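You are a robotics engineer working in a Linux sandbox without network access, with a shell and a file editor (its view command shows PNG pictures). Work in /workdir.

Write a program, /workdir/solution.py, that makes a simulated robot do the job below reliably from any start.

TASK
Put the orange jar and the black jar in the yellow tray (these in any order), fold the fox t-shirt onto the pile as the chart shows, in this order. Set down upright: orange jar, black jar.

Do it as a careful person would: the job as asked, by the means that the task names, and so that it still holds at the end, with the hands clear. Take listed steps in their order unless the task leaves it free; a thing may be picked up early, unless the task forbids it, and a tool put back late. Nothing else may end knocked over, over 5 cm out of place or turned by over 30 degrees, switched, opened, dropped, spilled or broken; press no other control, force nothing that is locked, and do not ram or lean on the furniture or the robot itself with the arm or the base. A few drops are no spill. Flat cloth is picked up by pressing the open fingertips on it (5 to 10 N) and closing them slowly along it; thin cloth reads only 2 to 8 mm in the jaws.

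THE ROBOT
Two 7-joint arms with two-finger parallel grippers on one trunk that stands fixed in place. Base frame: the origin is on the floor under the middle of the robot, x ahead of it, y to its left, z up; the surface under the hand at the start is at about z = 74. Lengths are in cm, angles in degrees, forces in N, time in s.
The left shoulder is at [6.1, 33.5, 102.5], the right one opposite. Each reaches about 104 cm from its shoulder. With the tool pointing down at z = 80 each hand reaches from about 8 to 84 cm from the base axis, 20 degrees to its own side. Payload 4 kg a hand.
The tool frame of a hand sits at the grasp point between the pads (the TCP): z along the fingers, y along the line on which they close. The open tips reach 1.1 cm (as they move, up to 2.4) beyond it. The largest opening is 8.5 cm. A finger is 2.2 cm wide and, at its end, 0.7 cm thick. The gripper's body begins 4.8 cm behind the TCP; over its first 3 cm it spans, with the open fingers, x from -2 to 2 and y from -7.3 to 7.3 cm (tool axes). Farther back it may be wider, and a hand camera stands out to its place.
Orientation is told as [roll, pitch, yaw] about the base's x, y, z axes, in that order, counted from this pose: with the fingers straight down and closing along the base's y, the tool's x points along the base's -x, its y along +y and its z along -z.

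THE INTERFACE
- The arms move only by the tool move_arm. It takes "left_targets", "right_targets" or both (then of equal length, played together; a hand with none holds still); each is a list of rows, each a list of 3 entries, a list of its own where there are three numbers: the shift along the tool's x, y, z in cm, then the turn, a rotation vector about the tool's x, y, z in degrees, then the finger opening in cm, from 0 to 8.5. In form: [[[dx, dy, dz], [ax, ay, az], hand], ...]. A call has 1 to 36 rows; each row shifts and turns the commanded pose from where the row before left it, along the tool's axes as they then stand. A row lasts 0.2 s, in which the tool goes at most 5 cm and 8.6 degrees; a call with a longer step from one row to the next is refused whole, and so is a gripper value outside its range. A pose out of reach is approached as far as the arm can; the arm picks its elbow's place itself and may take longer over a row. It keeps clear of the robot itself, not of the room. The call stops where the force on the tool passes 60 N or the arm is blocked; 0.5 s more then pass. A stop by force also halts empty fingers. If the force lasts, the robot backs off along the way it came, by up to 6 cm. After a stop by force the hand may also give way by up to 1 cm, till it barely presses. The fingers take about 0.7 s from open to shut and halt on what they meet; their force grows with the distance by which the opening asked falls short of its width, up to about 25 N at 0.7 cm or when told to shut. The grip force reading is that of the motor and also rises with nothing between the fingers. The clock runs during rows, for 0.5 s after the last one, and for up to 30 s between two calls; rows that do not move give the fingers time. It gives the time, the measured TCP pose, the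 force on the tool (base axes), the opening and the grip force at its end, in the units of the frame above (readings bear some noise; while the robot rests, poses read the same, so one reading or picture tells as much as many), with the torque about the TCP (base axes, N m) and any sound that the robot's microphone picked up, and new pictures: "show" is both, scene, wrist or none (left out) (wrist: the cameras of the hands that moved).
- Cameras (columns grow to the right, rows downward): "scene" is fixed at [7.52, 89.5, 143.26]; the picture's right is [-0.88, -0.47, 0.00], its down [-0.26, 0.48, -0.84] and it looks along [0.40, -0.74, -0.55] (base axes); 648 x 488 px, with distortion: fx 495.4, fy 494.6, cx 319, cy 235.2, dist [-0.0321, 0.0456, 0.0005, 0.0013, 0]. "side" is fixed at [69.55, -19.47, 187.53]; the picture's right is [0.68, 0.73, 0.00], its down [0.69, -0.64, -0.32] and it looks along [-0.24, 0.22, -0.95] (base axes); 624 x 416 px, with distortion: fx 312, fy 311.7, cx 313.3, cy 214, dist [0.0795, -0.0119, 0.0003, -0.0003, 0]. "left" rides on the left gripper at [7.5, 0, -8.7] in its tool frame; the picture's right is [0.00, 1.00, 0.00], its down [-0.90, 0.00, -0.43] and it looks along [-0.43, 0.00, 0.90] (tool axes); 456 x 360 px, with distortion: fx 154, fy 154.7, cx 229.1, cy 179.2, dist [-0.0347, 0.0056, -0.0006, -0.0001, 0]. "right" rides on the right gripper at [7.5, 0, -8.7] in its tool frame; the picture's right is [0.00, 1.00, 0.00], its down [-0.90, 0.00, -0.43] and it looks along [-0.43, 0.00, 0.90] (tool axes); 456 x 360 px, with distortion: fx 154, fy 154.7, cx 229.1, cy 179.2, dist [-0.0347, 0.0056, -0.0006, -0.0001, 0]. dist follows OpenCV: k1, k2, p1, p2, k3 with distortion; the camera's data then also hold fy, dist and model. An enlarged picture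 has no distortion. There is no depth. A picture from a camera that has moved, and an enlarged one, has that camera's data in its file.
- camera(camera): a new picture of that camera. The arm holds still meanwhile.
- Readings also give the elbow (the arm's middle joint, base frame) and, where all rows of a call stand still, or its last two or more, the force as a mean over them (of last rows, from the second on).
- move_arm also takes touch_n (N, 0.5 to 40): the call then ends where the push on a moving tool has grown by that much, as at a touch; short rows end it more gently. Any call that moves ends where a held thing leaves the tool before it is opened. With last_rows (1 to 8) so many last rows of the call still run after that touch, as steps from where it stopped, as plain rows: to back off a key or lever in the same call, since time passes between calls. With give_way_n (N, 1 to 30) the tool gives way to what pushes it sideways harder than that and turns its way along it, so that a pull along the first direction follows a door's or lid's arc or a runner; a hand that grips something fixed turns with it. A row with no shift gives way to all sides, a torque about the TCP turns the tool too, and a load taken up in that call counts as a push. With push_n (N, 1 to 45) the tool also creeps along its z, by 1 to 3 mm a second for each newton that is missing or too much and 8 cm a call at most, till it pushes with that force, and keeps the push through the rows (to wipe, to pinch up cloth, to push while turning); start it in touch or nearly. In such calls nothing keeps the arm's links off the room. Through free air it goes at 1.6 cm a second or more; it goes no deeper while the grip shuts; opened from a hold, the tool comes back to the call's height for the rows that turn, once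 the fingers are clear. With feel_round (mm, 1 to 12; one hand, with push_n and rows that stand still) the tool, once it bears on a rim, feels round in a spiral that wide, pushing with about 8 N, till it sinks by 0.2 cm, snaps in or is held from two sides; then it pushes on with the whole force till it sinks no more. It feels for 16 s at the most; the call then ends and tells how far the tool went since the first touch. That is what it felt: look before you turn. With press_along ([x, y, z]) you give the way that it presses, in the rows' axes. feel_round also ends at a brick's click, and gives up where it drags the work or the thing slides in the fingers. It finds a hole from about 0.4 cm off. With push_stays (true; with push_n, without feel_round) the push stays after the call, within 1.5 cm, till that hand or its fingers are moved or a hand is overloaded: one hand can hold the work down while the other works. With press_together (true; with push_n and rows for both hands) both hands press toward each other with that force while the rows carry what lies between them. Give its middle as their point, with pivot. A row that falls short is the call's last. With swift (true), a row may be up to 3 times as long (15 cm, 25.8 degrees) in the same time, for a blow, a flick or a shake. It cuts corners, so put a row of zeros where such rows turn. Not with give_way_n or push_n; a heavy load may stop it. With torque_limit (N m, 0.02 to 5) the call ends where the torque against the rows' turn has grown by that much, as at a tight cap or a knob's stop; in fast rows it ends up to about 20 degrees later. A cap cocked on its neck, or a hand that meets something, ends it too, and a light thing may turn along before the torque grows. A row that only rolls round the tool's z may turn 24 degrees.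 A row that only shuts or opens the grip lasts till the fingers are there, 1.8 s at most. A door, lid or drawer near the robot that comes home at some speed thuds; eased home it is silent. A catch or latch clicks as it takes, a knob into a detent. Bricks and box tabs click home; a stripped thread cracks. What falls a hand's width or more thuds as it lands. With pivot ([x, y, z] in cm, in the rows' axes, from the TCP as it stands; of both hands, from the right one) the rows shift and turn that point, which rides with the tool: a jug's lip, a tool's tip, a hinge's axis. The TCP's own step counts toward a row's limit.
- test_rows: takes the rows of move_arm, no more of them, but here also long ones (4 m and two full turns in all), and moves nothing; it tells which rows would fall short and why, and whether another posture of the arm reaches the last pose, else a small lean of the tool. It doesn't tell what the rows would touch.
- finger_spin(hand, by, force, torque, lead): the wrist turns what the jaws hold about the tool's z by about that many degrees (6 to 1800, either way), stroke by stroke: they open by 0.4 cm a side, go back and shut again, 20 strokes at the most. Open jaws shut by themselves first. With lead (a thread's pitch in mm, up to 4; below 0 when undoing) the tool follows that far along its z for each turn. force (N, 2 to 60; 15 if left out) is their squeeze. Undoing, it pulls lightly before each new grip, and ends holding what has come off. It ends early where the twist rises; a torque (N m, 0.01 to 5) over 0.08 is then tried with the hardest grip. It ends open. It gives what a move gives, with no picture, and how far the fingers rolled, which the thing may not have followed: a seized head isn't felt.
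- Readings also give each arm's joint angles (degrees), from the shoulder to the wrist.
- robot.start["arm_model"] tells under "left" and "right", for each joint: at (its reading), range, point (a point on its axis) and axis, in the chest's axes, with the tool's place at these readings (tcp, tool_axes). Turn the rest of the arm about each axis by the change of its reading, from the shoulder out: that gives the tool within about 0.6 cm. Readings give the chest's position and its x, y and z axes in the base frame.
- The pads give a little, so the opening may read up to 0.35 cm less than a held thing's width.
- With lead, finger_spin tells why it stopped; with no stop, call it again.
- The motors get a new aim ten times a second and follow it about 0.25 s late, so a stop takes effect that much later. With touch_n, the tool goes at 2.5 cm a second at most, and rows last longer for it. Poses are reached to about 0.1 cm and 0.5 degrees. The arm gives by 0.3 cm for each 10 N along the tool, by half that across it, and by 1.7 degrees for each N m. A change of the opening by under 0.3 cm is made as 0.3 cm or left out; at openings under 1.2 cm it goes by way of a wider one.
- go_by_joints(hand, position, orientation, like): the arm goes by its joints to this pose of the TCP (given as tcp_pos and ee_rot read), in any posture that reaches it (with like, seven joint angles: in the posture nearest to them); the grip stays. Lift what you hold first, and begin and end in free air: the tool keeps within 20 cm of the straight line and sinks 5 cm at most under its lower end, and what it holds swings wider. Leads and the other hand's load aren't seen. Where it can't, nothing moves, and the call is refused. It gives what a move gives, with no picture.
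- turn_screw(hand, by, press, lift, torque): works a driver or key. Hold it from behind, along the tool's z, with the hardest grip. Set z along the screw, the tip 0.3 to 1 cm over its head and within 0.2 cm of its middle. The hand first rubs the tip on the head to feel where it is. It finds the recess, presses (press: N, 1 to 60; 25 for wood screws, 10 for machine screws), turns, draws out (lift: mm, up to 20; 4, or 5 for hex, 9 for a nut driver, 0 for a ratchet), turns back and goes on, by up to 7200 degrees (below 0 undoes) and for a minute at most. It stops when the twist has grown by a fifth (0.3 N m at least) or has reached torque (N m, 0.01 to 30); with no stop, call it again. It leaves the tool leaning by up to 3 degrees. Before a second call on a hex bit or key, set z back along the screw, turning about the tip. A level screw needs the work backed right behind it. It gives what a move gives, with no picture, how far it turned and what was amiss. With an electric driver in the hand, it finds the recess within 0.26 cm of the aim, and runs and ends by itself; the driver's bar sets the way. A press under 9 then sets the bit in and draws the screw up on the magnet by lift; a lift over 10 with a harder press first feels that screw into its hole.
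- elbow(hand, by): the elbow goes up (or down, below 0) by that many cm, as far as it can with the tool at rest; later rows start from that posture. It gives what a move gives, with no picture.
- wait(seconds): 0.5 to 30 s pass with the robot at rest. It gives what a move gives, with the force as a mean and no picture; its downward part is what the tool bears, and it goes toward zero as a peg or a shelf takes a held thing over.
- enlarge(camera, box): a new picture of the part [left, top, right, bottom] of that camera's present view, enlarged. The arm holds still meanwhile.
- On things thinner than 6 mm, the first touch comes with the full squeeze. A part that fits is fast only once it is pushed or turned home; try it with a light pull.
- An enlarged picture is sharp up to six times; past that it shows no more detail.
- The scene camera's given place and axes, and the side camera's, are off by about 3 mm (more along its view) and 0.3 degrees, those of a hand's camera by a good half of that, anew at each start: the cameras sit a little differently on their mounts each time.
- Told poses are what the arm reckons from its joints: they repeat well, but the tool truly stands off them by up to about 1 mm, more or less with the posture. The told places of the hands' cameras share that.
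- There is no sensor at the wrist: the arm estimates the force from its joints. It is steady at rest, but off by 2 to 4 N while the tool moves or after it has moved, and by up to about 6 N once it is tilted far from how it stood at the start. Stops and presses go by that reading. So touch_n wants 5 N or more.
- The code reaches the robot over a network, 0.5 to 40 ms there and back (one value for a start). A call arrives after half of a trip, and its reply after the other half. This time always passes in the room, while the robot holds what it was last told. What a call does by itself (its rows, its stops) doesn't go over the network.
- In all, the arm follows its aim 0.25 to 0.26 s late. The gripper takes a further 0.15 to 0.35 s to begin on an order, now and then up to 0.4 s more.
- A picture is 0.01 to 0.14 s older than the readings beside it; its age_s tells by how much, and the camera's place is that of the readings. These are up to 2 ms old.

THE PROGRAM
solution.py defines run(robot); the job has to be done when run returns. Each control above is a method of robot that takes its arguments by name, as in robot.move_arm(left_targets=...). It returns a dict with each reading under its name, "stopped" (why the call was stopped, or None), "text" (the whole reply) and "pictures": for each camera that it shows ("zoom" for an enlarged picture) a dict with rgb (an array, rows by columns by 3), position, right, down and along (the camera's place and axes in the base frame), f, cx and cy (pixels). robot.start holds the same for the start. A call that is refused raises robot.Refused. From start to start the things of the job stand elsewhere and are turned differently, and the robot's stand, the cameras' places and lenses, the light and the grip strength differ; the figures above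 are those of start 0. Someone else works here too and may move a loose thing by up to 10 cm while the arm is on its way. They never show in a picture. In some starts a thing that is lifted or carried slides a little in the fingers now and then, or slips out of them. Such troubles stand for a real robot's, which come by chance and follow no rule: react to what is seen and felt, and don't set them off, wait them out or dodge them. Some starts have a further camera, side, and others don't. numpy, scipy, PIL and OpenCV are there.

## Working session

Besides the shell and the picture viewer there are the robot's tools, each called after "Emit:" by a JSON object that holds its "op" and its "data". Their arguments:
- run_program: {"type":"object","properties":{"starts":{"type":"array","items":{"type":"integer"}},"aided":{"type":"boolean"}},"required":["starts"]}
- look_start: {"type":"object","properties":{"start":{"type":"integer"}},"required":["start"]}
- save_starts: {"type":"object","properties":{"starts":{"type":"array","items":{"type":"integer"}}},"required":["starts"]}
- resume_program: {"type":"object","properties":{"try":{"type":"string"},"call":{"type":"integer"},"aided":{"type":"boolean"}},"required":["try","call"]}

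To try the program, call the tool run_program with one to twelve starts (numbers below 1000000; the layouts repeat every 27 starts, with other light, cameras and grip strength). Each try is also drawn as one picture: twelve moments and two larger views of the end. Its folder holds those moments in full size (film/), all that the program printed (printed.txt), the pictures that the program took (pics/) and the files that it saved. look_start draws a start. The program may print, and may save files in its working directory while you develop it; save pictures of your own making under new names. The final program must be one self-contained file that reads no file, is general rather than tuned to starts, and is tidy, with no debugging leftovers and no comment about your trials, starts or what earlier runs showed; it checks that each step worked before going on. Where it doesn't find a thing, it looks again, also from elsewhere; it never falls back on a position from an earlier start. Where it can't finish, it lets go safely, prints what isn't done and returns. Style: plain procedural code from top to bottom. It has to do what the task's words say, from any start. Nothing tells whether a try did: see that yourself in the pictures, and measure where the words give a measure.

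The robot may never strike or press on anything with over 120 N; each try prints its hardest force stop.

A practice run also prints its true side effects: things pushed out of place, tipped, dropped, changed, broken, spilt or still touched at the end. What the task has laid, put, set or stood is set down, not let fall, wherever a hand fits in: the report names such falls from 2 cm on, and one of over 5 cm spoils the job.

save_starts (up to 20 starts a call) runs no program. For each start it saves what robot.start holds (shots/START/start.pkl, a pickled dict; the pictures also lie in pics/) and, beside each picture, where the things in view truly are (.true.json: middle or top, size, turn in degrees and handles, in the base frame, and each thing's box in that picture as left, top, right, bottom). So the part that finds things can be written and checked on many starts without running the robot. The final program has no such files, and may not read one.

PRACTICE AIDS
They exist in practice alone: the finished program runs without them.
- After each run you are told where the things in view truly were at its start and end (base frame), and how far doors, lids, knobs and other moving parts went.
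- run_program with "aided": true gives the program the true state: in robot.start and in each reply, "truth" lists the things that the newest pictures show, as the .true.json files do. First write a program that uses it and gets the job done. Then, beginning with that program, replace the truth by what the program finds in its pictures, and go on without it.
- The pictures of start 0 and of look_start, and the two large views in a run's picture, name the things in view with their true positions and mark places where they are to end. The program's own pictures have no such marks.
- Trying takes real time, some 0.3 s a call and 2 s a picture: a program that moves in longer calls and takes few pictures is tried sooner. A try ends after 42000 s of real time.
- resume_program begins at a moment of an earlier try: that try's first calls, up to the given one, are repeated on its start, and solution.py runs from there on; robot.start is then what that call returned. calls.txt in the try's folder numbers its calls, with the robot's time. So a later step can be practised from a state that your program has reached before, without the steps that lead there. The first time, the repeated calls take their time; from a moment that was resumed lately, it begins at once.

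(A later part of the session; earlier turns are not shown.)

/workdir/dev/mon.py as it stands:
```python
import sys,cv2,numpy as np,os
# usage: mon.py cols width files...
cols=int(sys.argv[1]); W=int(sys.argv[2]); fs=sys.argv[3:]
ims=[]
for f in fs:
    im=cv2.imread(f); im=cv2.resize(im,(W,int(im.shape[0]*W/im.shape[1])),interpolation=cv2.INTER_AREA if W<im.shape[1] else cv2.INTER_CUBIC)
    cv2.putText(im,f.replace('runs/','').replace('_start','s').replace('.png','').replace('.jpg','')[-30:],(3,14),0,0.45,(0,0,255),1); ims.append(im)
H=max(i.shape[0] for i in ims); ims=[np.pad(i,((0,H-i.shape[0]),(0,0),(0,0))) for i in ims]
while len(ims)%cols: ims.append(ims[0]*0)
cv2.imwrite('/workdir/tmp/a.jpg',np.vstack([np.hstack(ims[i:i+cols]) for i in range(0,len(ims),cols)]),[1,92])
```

```bash
cd /workdir && sed -n 1170,1500p solution.py; ls runs/025_start3560/pics | grep png | tr '\n' ' '; sed -n 17,50p runs/025_start3560/calls.txt | tr '\n' ';'; echo; ls runs/025_start3502/pics | grep png | tr '\n' ' '; echo; ls runs/025_start3374/pics | grep png | tr '\n' ' '
```

```text
    for steps in ([3, 4, 8], [1, 1.3, 3], [0.3, 0.4, 1]):
        best = min(best + steps * (np.indices((7, 7, 7)).reshape(3, -1).T - 3), key=cost)
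    return best


def drag_into_reach(view):
    """Pulls the shirt's left end out of the heap with the right hand, to where the left hand can take it."""
    point, inward = corner_toward(view["outline"], long_axis(view["outline"]) - 12, 1.5)
    grip = grip_choices("right", point, inward + 90, 4.0, 60, camera_side=inward + 180)[0][1]
    straight = outward("left", point) + 180

    def cost(pull):
        room = clearance([at(point + share * pull, 2) for share in (0.4, 0.7, 1)])
        return (np.sum(np.maximum(0, [6, 7, 8] - room) ** 2) + awkwardness("right", changed(grip, [*pull, 1]))
                + max(0, norm(point + pull - SHOULDER["left"][:2]) - 83) ** 2 / 20
                + (wrap(bearing(pull) - straight) / 25) ** 2 + (norm(pull) - 20) ** 2 / 80)

    pull = min((far * unit(straight + turn) for far in range(16, 40, 2) for turn in range(-60, 41, 5)), key=cost)
    if hover({"right": grip}) and pinch({"right": grip}):
        move({"right": [held_pose("right", at(point + share * pull, height), grip[3])
                        for share, height in ((0.15, 7), (0.85, 7), (1, 2.9))]}, pace=4)
    release(["right"])
    state["shirt"] = state["shirt"] + pull / 2


def hang_and_lay(wishes, work, length, end, direction, span):
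    """Lifts the shirt by two corners, pulls it taut and draws it onto the table, to end that far along the workplace."""
    points = np.array([wish["point"] for wish in wishes])
    turn = wrap(work[2] + 90 - bearing(points[0] - points[1]))
    grips = grip_pair([{**wish, "turn": turn} for wish in wishes], [HANDS])
    if not (hover(grips) and pinch(grips)):
        release(HANDS)
        return

    def both(stations):
        return {hand: [held_pose(hand, at(middle + side * apart / 2 * unit(work[2] + 90 - (1 - share) * turn), height),
                                 grips[hand][3] + share * turn) for middle, height, apart, share in stations]
                for hand, side in zip(HANDS, (1, -1))}

    middle, apart = points.mean(0), norm(points[0] - points[1])
    start = to_world(work, [end - direction * (length + 3), 0])
    high = max(length + 9, 45)
    if not move(both([(middle, 9, apart, 0), (middle + 0.2 * (work[:2] - middle), high, apart, 0.5), (start, high, span[0], 1)])):
        move(both([(start, high, span[0], 1)]))
    if holds_cloth(HANDS):
        move(both([(start, high, span[1], 1)]), pace=0.5, touch_n=6)
    apart = norm(measured_pose("left")[:3] - measured_pose("right")[:3]) * 0.97
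    move(both([(to_world(work, [end - direction * back, 0]), height, apart, 1) for back, height in (
        (length + 3, high), (length + 2, length + 4), (length / 2, length / 2 + 1), (4, 5), (0, 2.9))]), pace=4)
    if pose_of("left")[2] > TABLE + 5:
        set_cloth_down()
    else:
        release(HANDS)
    state["shirt"] = work[:2]


def spread_shirt():
    """Gets the shirt flat and face down: first by its cuffs, then by its hem corners. Returns a view of it and its frame."""
    work, shaken = choose_place(FLAT_HALF, 6), choose_place(SHAKEN_HALF, 10)
    tolerance = 0.8
    view = look_at_shirt(46)
    for _ in range(10):
        outline, area, axis = view["outline"], area_of(view["mask"]), long_axis(view["outline"])
        if area > 1200:
            frame, misses = fit_shirt(view, [*state["shirt"], work[2]], (None, None))
            if np.abs(misses).mean() < tolerance:
                return view, frame
            tolerance += 0.3
        if area > 680:
            corners = [corner_toward(outline, shaken[2] + turn, 2.6)[0] for turn in (36, -30)]
            hang_and_lay([dict(point=corner, closing=shaken[2] + 90, opening=3) for corner in corners], work, 41, 20, 1, (24, 31))
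        elif np.ptp(outline @ unit(axis)) > 29:
            cuffs = [corner_toward(outline, direction, 1.7) for direction in (axis, axis + 183)]
            hang_and_lay([dict(point=cuff, closing=inward + 90, opening=3.8, leeway=60, camera_side=inward + 180)
                          for cuff, inward in cuffs], shaken, 30, -11, -1, (39, 45))
        else:
            drag_into_reach(view)
        view = look_at_shirt()
    raise Unfinished("the shirt could not be spread flat")


# ---------------------------------------------------------------- folding the shirt

FOLDED_HALF = 8.5


def fold_over(ways, direction, pace, slide):
    """Pinches an edge, carries it along the ways and strokes it down; if one hand loses it, the other goes on."""
    grips = {hand: way[0] for hand, way in ways.items()}
    if not pinch_edges(grips, direction):
        release(grips)
        return
    if not move({hand: way[1:] for hand, way in ways.items()}, pace=pace) and not holds_cloth(ways):
        move({hand: way[-1] for hand, way in ways.items()}, pace=pace)
    slide_off(ways, direction, slide)


def pat(frame, spots, height):
    """Presses the cloth down to a height at these spots, with the open fingertips."""
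    hand = "left" if frame[1] > 0 else "right"
    heading = outward(hand, frame) + wrap(frame[2] - outward(hand, frame))
    pats = [tips_at(make_pose(hand, at(to_world(frame, spot), height), heading, 6.0), height) for spot in spots]
    if travel({hand: changed(pats[0], (0, 0, 7)), other_than(hand): aside(other_than(hand), frame)}):
        move({hand: [changed(pose, (0, 0, rise)) for pose in pats for rise in (3.5, 0, 0, 3.5)]}, pace=1.8)


def side_courses(view, frame, side):
    """The hands' wishes for folding a side in by its hem corner and its sleeve, as far as these still lie out."""
    inward = frame[2] - side * 90
    outline = to_local(frame, view["outline"]) * [1, side]
    hem = outline[np.argmax(outline @ [1, 0.4]), 0] - 2.2
    sleeve = np.clip(outline[np.argmax(outline[:, 1] - 0.2 * np.abs(outline[:, 0] + 11)), 0], -12.5, -9)
    courses = []
    for along, line, lean, low in ((hem, FOLDED_HALF - 0.2, 30, 1.3), (sleeve, FOLDED_HALF - 0.3 * side, 5, 2.6 - 0.5 * side)):
        across = np.mean([extent(outline, [along + step, 0], 90) for step in (-1, 0, 1)]) - 2.1
        flap = across - line
        if flap < 2:
            continue
        course = [wish(to_world(frame, [along, side * across]), 0, inward + 90, unit(inward), 3.4)]
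        for share, rise, tilt in ((0.8, 0.5, 0.3), (0.1, 0.9, 0.7), (-0.6, 0.58, 1), (0.7 / flap - 1, 0, 1)):
            course.append(wish(to_world(frame, [along, side * (line + share * flap)]), max(low, rise * (flap + 0.9)),
                               inward + 90, -tilt * lean * unit(inward)))
        courses.append(course)
    return courses


def fold_sides(view, frame):
    """Folds both sides in; returns a view of the strip."""
    for side, before, after in ((1, (None, None), (FOLDED_HALF, None)), (-1, (FOLDED_HALF, None), None)):
        for _ in range(3):
            courses = side_courses(view, frame, side)
            if not courses:
                break
            fold_over(plan(courses, [PINCHING] + [CARRYING] * 3 + [LAYING]), frame[2] - side * 90, 2.5, 2.6)
            view = look_at_shirt()
            if len(side_courses(view, frame, side)) == 2:
                frame = fit_shirt(view, frame, before)[0]
        if abs((side * to_local(frame, view["outline"])[:, 1]).max() - FOLDED_HALF) > 3:
            raise Untidy("a side of the shirt did not fold in")
        if after:
            frame = fit_shirt(view, frame, after)[0]
    return view


def hem_courses(view, frame):
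    """The hands' wishes for folding the hem up to the collar."""
    outline = to_local(frame, view["outline"])
    hem, shoulders = (np.array([extent(outline, [along, 0], 90), -extent(outline, [along, 0], -90)]) for along in (18.5, -15))
    half = max(np.ptp(hem) / 2 - 2.4, 4.5)
    courses = {}
    for hand, side in zip(HANDS, (1, -1)):
        across = hem.mean() + side * half
        first = np.array([extent(outline, [0, across], 0) - 2.7, across])
        last = np.array([outline[:, 0].min() + 1.6, shoulders.mean() + side * (half + 0.2)])
        lean = 14 * unit(frame[2] - side * 90)
        courses[hand] = [wish(to_world(frame, first), 0, frame[2] + 90, lean - 2 * unit(frame[2]), 4)]
        for share, rise in ((0.12, 0.38), (0.3, 0.72), (0.5, 0.92), (0.7, 0.76), (0.88, 0.42), (1, 0)):
            courses[hand].append(wish(to_world(frame, first + share * (last - first)),
                                      max(1.8, rise * (first[0] - last[0]) / 2), frame[2] + 90, lean))
    return courses


def fold_hem(view, frame):
    """Folds the strip in two; returns the packet's frame."""
    for _ in range(4):
        frame, length, width = box_along(view, frame)
        if width > PILE_WIDTH + 3:
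            break
        if length < PILE_LENGTH + 3:
            return frame
        if length < SHIRT_LENGTH - 5:
            break
        fold_over(plan(hem_courses(view, frame), [PINCHING] + [STEADY] * 6), frame[2] + 180, 3.5, 2.8)
        view = look_at_shirt()
    raise Untidy("the shirt did not fold into a square packet")


# ---------------------------------------------------------------- laying the shirt on the pile

OVER_PILE = ((14, 25), (14, 20), (8.8, 18.5), (-0.3, 10.5), (-5.4, 5), (-7, 2.2))
PATS = ((4, -1.5), (4, 1.5), (0.5, 1.5), (0.5, -1.5), (-3, -1.5), (-3, 1.5), (-8, 2.5), (-8, -2.5))


def push_pile(shift):
    """Slides the pile sideways, with both fingertips of the right hand low against its side."""
    pile = state["pile"]
    inward = pile[2] + 90 * np.sign(shift @ unit(pile[2] + 90))
    touch = pile[:2] - PILE_WIDTH / 2 * unit(inward)
    start, end = touch - 2.2 * unit(inward), touch + shift
    lean = np.clip(1.8 * (start[1] - state["wall"] - 10), -8, 35) * unit(inward)
    heading = outward("right", touch) + wrap(inward - outward("right", touch))
    way = [pose_for(wish(point, height, heading, lean, 8.5)) for point, height in (
        (start, 14), (start, 7), (start, 0.8), (end, 0.8), (end - 3 * unit(inward), 0.8), (end - 4 * unit(inward), 14))]
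    if travel({"right": way[:2]}) and move({"right": way[2]}, pace=0.5, touch_n=9):
        if move({"right": way[3]}, pace=0.5, touch_n=14):
            state["pile"] = pile + [*shift, 0]
            move({"right": way[4:]}, pace=2)
    move({"right": changed(pose_of("right"), (0, 0, way[0][2] + 1 - pose_of("right")[2]))})
    look_at_pile()


def bring_pile_into_reach():
    """Slides the pile to the left if the left hand could not get to its far edge."""
    def lean_needed(shift):
        return norm(make_pose("left", at(to_world(state["pile"], [14, 6.5]) + shift, PILE_HEIGHT + 20), 0, 0)[4:6])

    for _ in range(4):
        if lean_needed(0) < 55:
            return
        shifts = np.outer(np.arange(2, 30), unit(90 + state["pile"][2] / 2))
        push_pile(min(shifts, key=lambda shift: abs(lean_needed(shift) - 46)))
    raise Unfinished("the pile could not be brought into reach of both hands")


def put_pile_back(home):
    for _ in range(3):
        shift = home[:2] - state["pile"][:2]
        if abs(shift @ unit(home[2] + 90)) < 1.2:
            return
        push_pile(shift)


def turning_courses(view, frame):
    """The hands' wishes for lifting the packet by its fold and drawing it over the pile's far edge, other side up.

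    The hands lean about as they must at the pile from the start, or the hanging packet would twist;
    they toe in a little as they lift, which keeps the folded sides closed.
    """
    pile, toe = state["pile"], 12
    outline = to_local(frame, view["outline"])
    fold = extent(outline, [0, 0], 0)
    sides = np.array([extent(outline, [fold - 3, 0], 90), -extent(outline, [fold - 3, 0], -90)])
    half = max(np.ptp(sides) / 2 - 2.4, 4.5)
    apart = 44 - 3.1 * half + toe
    farthest = make_pose("left", at(to_world(pile, [14, half]), PILE_HEIGHT + 20), 0, 0)
    room = to_world(pile, [[14, -half], [-13, -half]])[:, 1].min() - state["wall"]
    leans = {"right": np.clip(1.8 * (room - 8.5), 0, apart)}
    leans["left"] = np.clip(max(farthest[4:6] @ unit(pile[2] - 90), 2 * apart - leans["right"]), apart, 54 + toe)
    courses = {}
    for hand, side in zip(HANDS, (1, -1)):
        across = sides.mean() + side * half
        along = extent(outline, [0, across], 0) - 1.3
        courses[hand] = [wish(to_world(frame, [along - back, across]), height, frame[2] + 90,
                              (leans[hand] - less) * unit(frame[2] - side * 90) - 6 * unit(frame[2]), opening)
                         for back, height, less, opening in ((0, 0, toe, 4), (1, 5, toe, 0), (6, PILE_HEIGHT + 25, 0, 0))]
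        courses[hand] += [wish(to_world(pile, [ahead, side * (half + 0.1)]), PILE_HEIGHT + height, pile[2] + 90,
                               leans[hand] * unit(pile[2] - side * 90)) for ahead, height in OVER_PILE]
    return courses


def pinch_fold(grips, inward):
    """Pinches the packet's fold with both hands; a hand whose jaws show too few layers takes a deeper bite."""
    pinch(grips)
    for depth in (0.4, 0.8):
        enough = np.clip(max(map(width_of, HANDS)) - 0.2, 0.47, 0.6)
        thin = [hand for hand in HANDS if width_of(hand) < enough]
        if not thin:
            break
        release(thin, grips["left"][6], 2.5)
        pinch({hand: changed(grips[hand], [*(depth * unit(inward)), 0], grips[hand][6] + depth) for hand in thin})
    return holds_cloth(HANDS)


def turn_onto_pile(frame):
    """Turns the packet over onto the pile."""
    for _ in range(3):
        view = look_at_shirt(44)
        frame, length, width = box_along(view, frame)
        if length > PILE_LENGTH + 4 or width > PILE_WIDTH + 4:
            break
        ways = plan(turning_courses(view, frame), [(8, 5, 2)] + [(8, 5, 14)] * (2 + len(OVER_PILE)))
        grips = {hand: way[0] for hand, way in ways.items()}
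        if not (hover(grips, HOVER) and pinch_fold(grips, frame[2] + 180)
                and move({hand: way[1] for hand, way in ways.items()}, pace=3) and holds_cloth(HANDS)):
            set_cloth_down()
            continue
        if not (move({hand: way[2:] for hand, way in ways.items()}, pace=[4, 4.8, 3] + [2.5] * 4) and holds_cloth(HANDS)):
            set_cloth_down()
            break
        slide_off(HANDS, state["pile"][2] + 180, 2.8, 3.2)
        return
    raise Untidy("the folded shirt could not be turned onto the pile")


def check_pile():
    """Makes sure that the shirt lies square on the pile, fox up and with nothing sticking out."""
    view = look_down("right", state["pile"][:2], 44, 22, heading=90)
    top = find_pile(view, PILE_HEIGHT + 2.6)
    cloth = blobs(grown(grown(mask_of(view, "teal", PILE_HEIGHT + 1.5), -0.4), 0.4), 150)
    if top is None or not cloth:
        raise Untidy("the fox does not show on the pile")
    overhang = (np.abs(to_local(state["pile"], outline_of(cloth[0]))) - [PILE_LENGTH / 2, PILE_WIDTH / 2]).max()
    if overhang > 3 or norm(top[:2] - state["pile"][:2]) > 4 or abs(wrap(top[2] - state["pile"][2])) > 15:
        raise Untidy("the shirt does not lie square on the pile")


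# ---------------------------------------------------------------- the job

def fold_shirt_onto_pile():
    view, frame = spread_shirt()
    view = fold_sides(view, frame)
    frame = fold_hem(view, frame)
    look_at_pile()
    home = state["pile"].copy()
    try:
        bring_pile_into_reach()
        turn_onto_pile(frame)
        check_pile()
        pat(state["pile"], PATS, PILE_HEIGHT + 1.6)
    finally:
        put_pile_back(home)
    check_pile()


def run(robot):
    begin(robot)
    undone = ["the jars are not in the tray", "the shirt is not folded onto the pile"]
    try:
        survey_front()
        look_at_pile()
        survey_back()
        if put_jars_in_tray():
            raise Unfinished("a jar could not be set upright in the tray")
        undone.pop(0)
        fold_shirt_onto_pile()
        if put_jars_in_tray():
            print("Not done: the jars no longer stand in the tray.")
    except (Unfinished, robot.Refused) as reason:
        print(f"Not done: {'; '.join(undone)} ({reason}).")
        set_cloth_down()
    travel({hand: aside(hand, (0, 0)) for hand in HANDS})
000_left.png 000_right.png 000_scene.png 000_side.png 006_left.png 007_right.png 009_right.png 010_zoom.png 013_right.png 014_zoom.png 015_right.png 017_left.png 018_zoom.png 021_left.png 027_left.png 032_left.png 033_zoom.png 035_left.png 041_left.png 044_left.png 051_left.png 052_zoom.png 055_left.png 061_left.png 064_left.png 072_left.png 073_zoom.png 075_right.png 076_zoom.png 085_right.png 086_zoom.png 098_right.png 099_zoom.png 110_right.png 111_zoom.png 120_right.png 121_zoom.png 129_right.png 130_zoom.png 139_right.png 140_zoom.png 142_right.png 143_zoom.png 145_right.png 146_zoom.png 159_right.png 160_zoom.png 166_right.png 167_zoom.png 170_left.png 171_zoom.png 17 31.4 s camera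;18 32.4 s move_arm;19 34.9 s move_arm;20 36.6 s move_arm;21 38.0 s move_arm;22 38.0 s camera;23 39.5 s move_arm;24 40.6 s move_arm;25 43.9 s move_arm;26 43.9 s camera;27 43.9 s enlarge;28 46.8 s move_arm;29 46.8 s camera;30 47.9 s move_arm;31 50.4 s move_arm;32 52.7 s move_arm;33 54.5 s move_arm;34 54.6 s camera;35 57.5 s move_arm;36 57.5 s camera;37 59.0 s move_arm;38 61.8 s move_arm;39 62.9 s move_arm;40 65.0 s move_arm;41 66.1 s move_arm;42 66.2 s camera;43 66.2 s enlarge;44 68.9 s move_arm;45 69.0 s camera;46 70.0 s move_arm;47 72.5 s move_arm;48 74.6 s move_arm;49 77.5 s move_arm;50 77.5 s camera;
000_left.png 000_right.png 000_scene.png 000_side.png 006_left.png 007_right.png 009_left.png 010_right.png 012_right.png 013_zoom.png 016_right.png 017_zoom.png 018_right.png 020_left.png 021_zoom.png 023_left.png 030_left.png 032_left.png 043_left.png 044_zoom.png 046_left.png 049_left.png 050_zoom.png 052_left.png 058_left.png 061_left.png 068_left.png 069_zoom.png 072_right.png 073_zoom.png 082_right.png 083_zoom.png 096_right.png 097_zoom.png 109_right.png 110_zoom.png 120_right.png 121_zoom.png 130_right.png 131_zoom.png 140_right.png 141_zoom.png 144_right.png 145_zoom.png 147_right.png 148_zoom.png 160_right.png 161_zoom.png 167_right.png 168_zoom.png 172_left.png 173_zoom.png 
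000_left.png 000_right.png 000_scene.png 000_side.png 006_left.png 007_right.png 009_left.png 010_right.png 013_right.png 014_zoom.png 016_right.png 017_zoom.png 018_right.png 021_left.png 022_zoom.png 024_left.png 026_left.png 029_left.png 035_left.png 037_left.png 045_left.png 046_zoom.png 049_left.png 055_left.png 057_left.png 065_left.png 066_zoom.png 069_right.png 070_zoom.png 078_right.png 079_zoom.png 088_right.png 089_zoom.png 101_right.png 102_zoom.png 115_right.png 116_zoom.png 126_right.png 127_zoom.png 135_right.png 136_zoom.png 146_right.png 147_zoom.png 149_right.png 150_zoom.png 158_right.png 159_zoom.png 161_right.png 162_zoom.png 173_right.png 174_zoom.png 188_right.png 189_zoom.png 199_right.png 200_zoom.png 203_right.png 204_zoom.png 207_left.png 208_zoom.png 
```

```bash
cd /workdir; A=runs/025_start3560/pics; B=runs/025_start3502/pics; C=runs/025_start3374/pics; python3 dev/mon.py 4 400 $A/018_zoom.png $A/027_left.png $A/033_zoom.png $A/171_zoom.png $B/044_zoom.png $B/046_left.png $B/050_zoom.png $B/173_zoom.png $C/022_zoom.png $C/024_left.png $C/029_left.png $C/208_zoom.png
```

```text
(no output)
```

View /workdir/tmp/a.jpg

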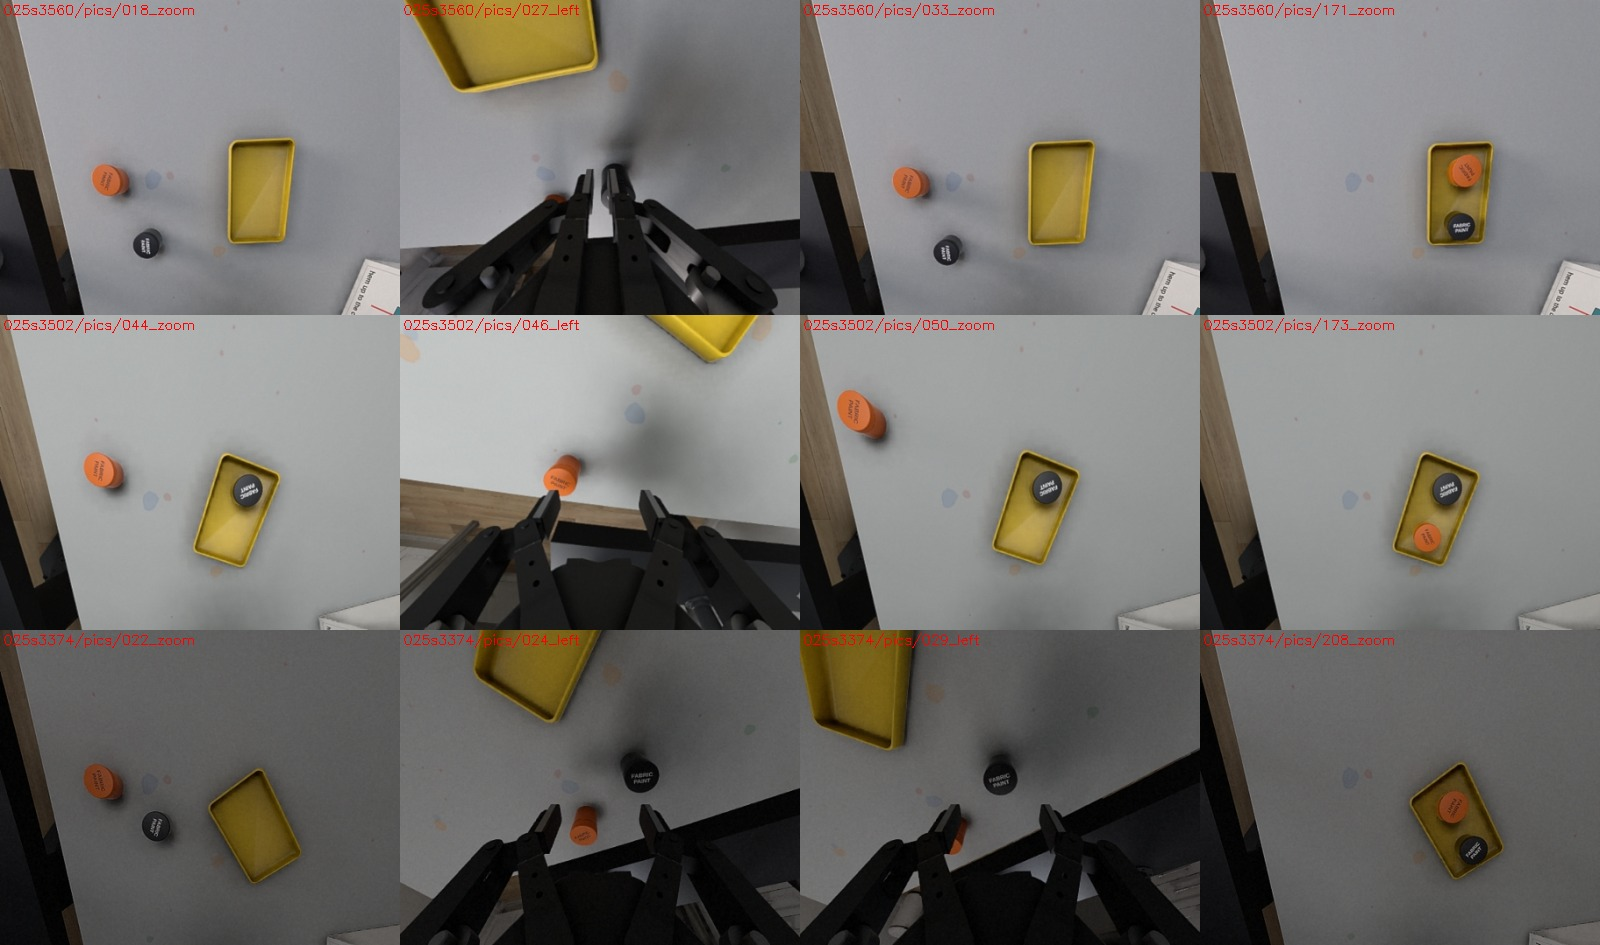

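```bash
cd /workdir; ls runs/025_start3341/pics | grep zoom.png | tr '\n' ' '; echo; sed -n 52,73p runs/025_start3374/calls.txt | tr '\n' ';'; echo; sed -n 144,170p runs/025_start3374/calls.txt | tr '\n' ';'; echo; Z=($(ls runs/025_start3341/pics/*zoom.png)); C=runs/025_start3374/pics; python3 dev/mon.py 3 420 ${Z[5]} ${Z[6]} ${Z[7]} $C/070_zoom.png $C/079_zoom.png $C/089_zoom.png $C/189_zoom.png $C/200_zoom.png ${Z[-2]}; python3 -m py_compile solution.py && cmp solution.py tmp/clean_025.py && echo final-ok; grep -n -E "open\(|truth|pickle|imwrite|DBG" solution.py
```

```text
014_zoom.png 017_zoom.png 022_zoom.png 043_zoom.png 062_zoom.png 066_zoom.png 075_zoom.png 085_zoom.png 100_zoom.png 113_zoom.png 122_zoom.png 132_zoom.png 142_zoom.png 145_zoom.png 156_zoom.png 159_zoom.png 171_zoom.png 186_zoom.png 189_zoom.png 194_zoom.png 
52 87.0 s move_arm;53 87.0 s camera;54 87.1 s enlarge;55 90.5 s move_arm;56 90.5 s camera;57 90.6 s enlarge;58 95.0 s move_arm;59 96.3 s move_arm;60 97.7 s move_arm;61 101.2 s move_arm;62 104.2 s move_arm;63 104.2 s camera;64 104.3 s enlarge;65 107.9 s move_arm;66 109.2 s move_arm;67 110.6 s move_arm;68 112.8 s move_arm;69 114.7 s move_arm;70 117.6 s move_arm;71 117.6 s camera;72 117.7 s enlarge;73 121.2 s move_arm;
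144 274.8 s enlarge;145 278.3 s move_arm;146 286.0 s move_arm;147 290.9 s move_arm;148 294.7 s move_arm;149 297.8 s elbow;150 300.9 s move_arm;151 308.0 s move_arm;152 310.4 s move_arm;153 311.1 s move_arm;154 316.3 s move_arm;155 318.2 s elbow;156 318.2 s camera;157 318.2 s enlarge;158 323.7 s move_arm;159 327.0 s elbow;160 330.1 s move_arm;161 332.3 s move_arm;162 334.6 s move_arm;163 335.4 s move_arm;164 340.7 s move_arm;165 342.0 s elbow;166 342.0 s camera;167 342.0 s enlarge;168 343.4 s elbow;169 344.1 s move_arm;170 344.2 s camera;
final-ok
```

View /workdir/tmp/a.jpg

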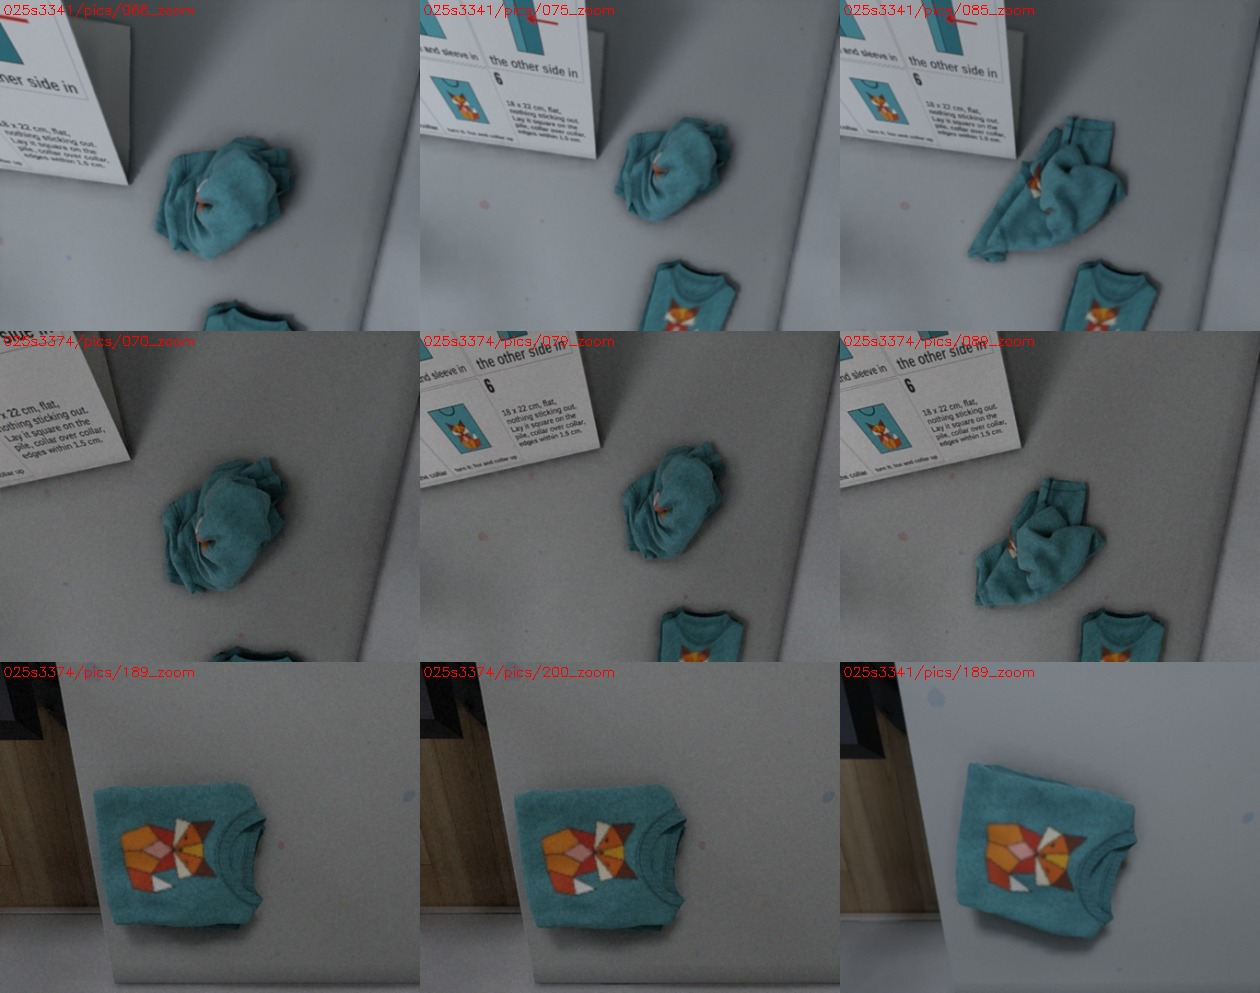

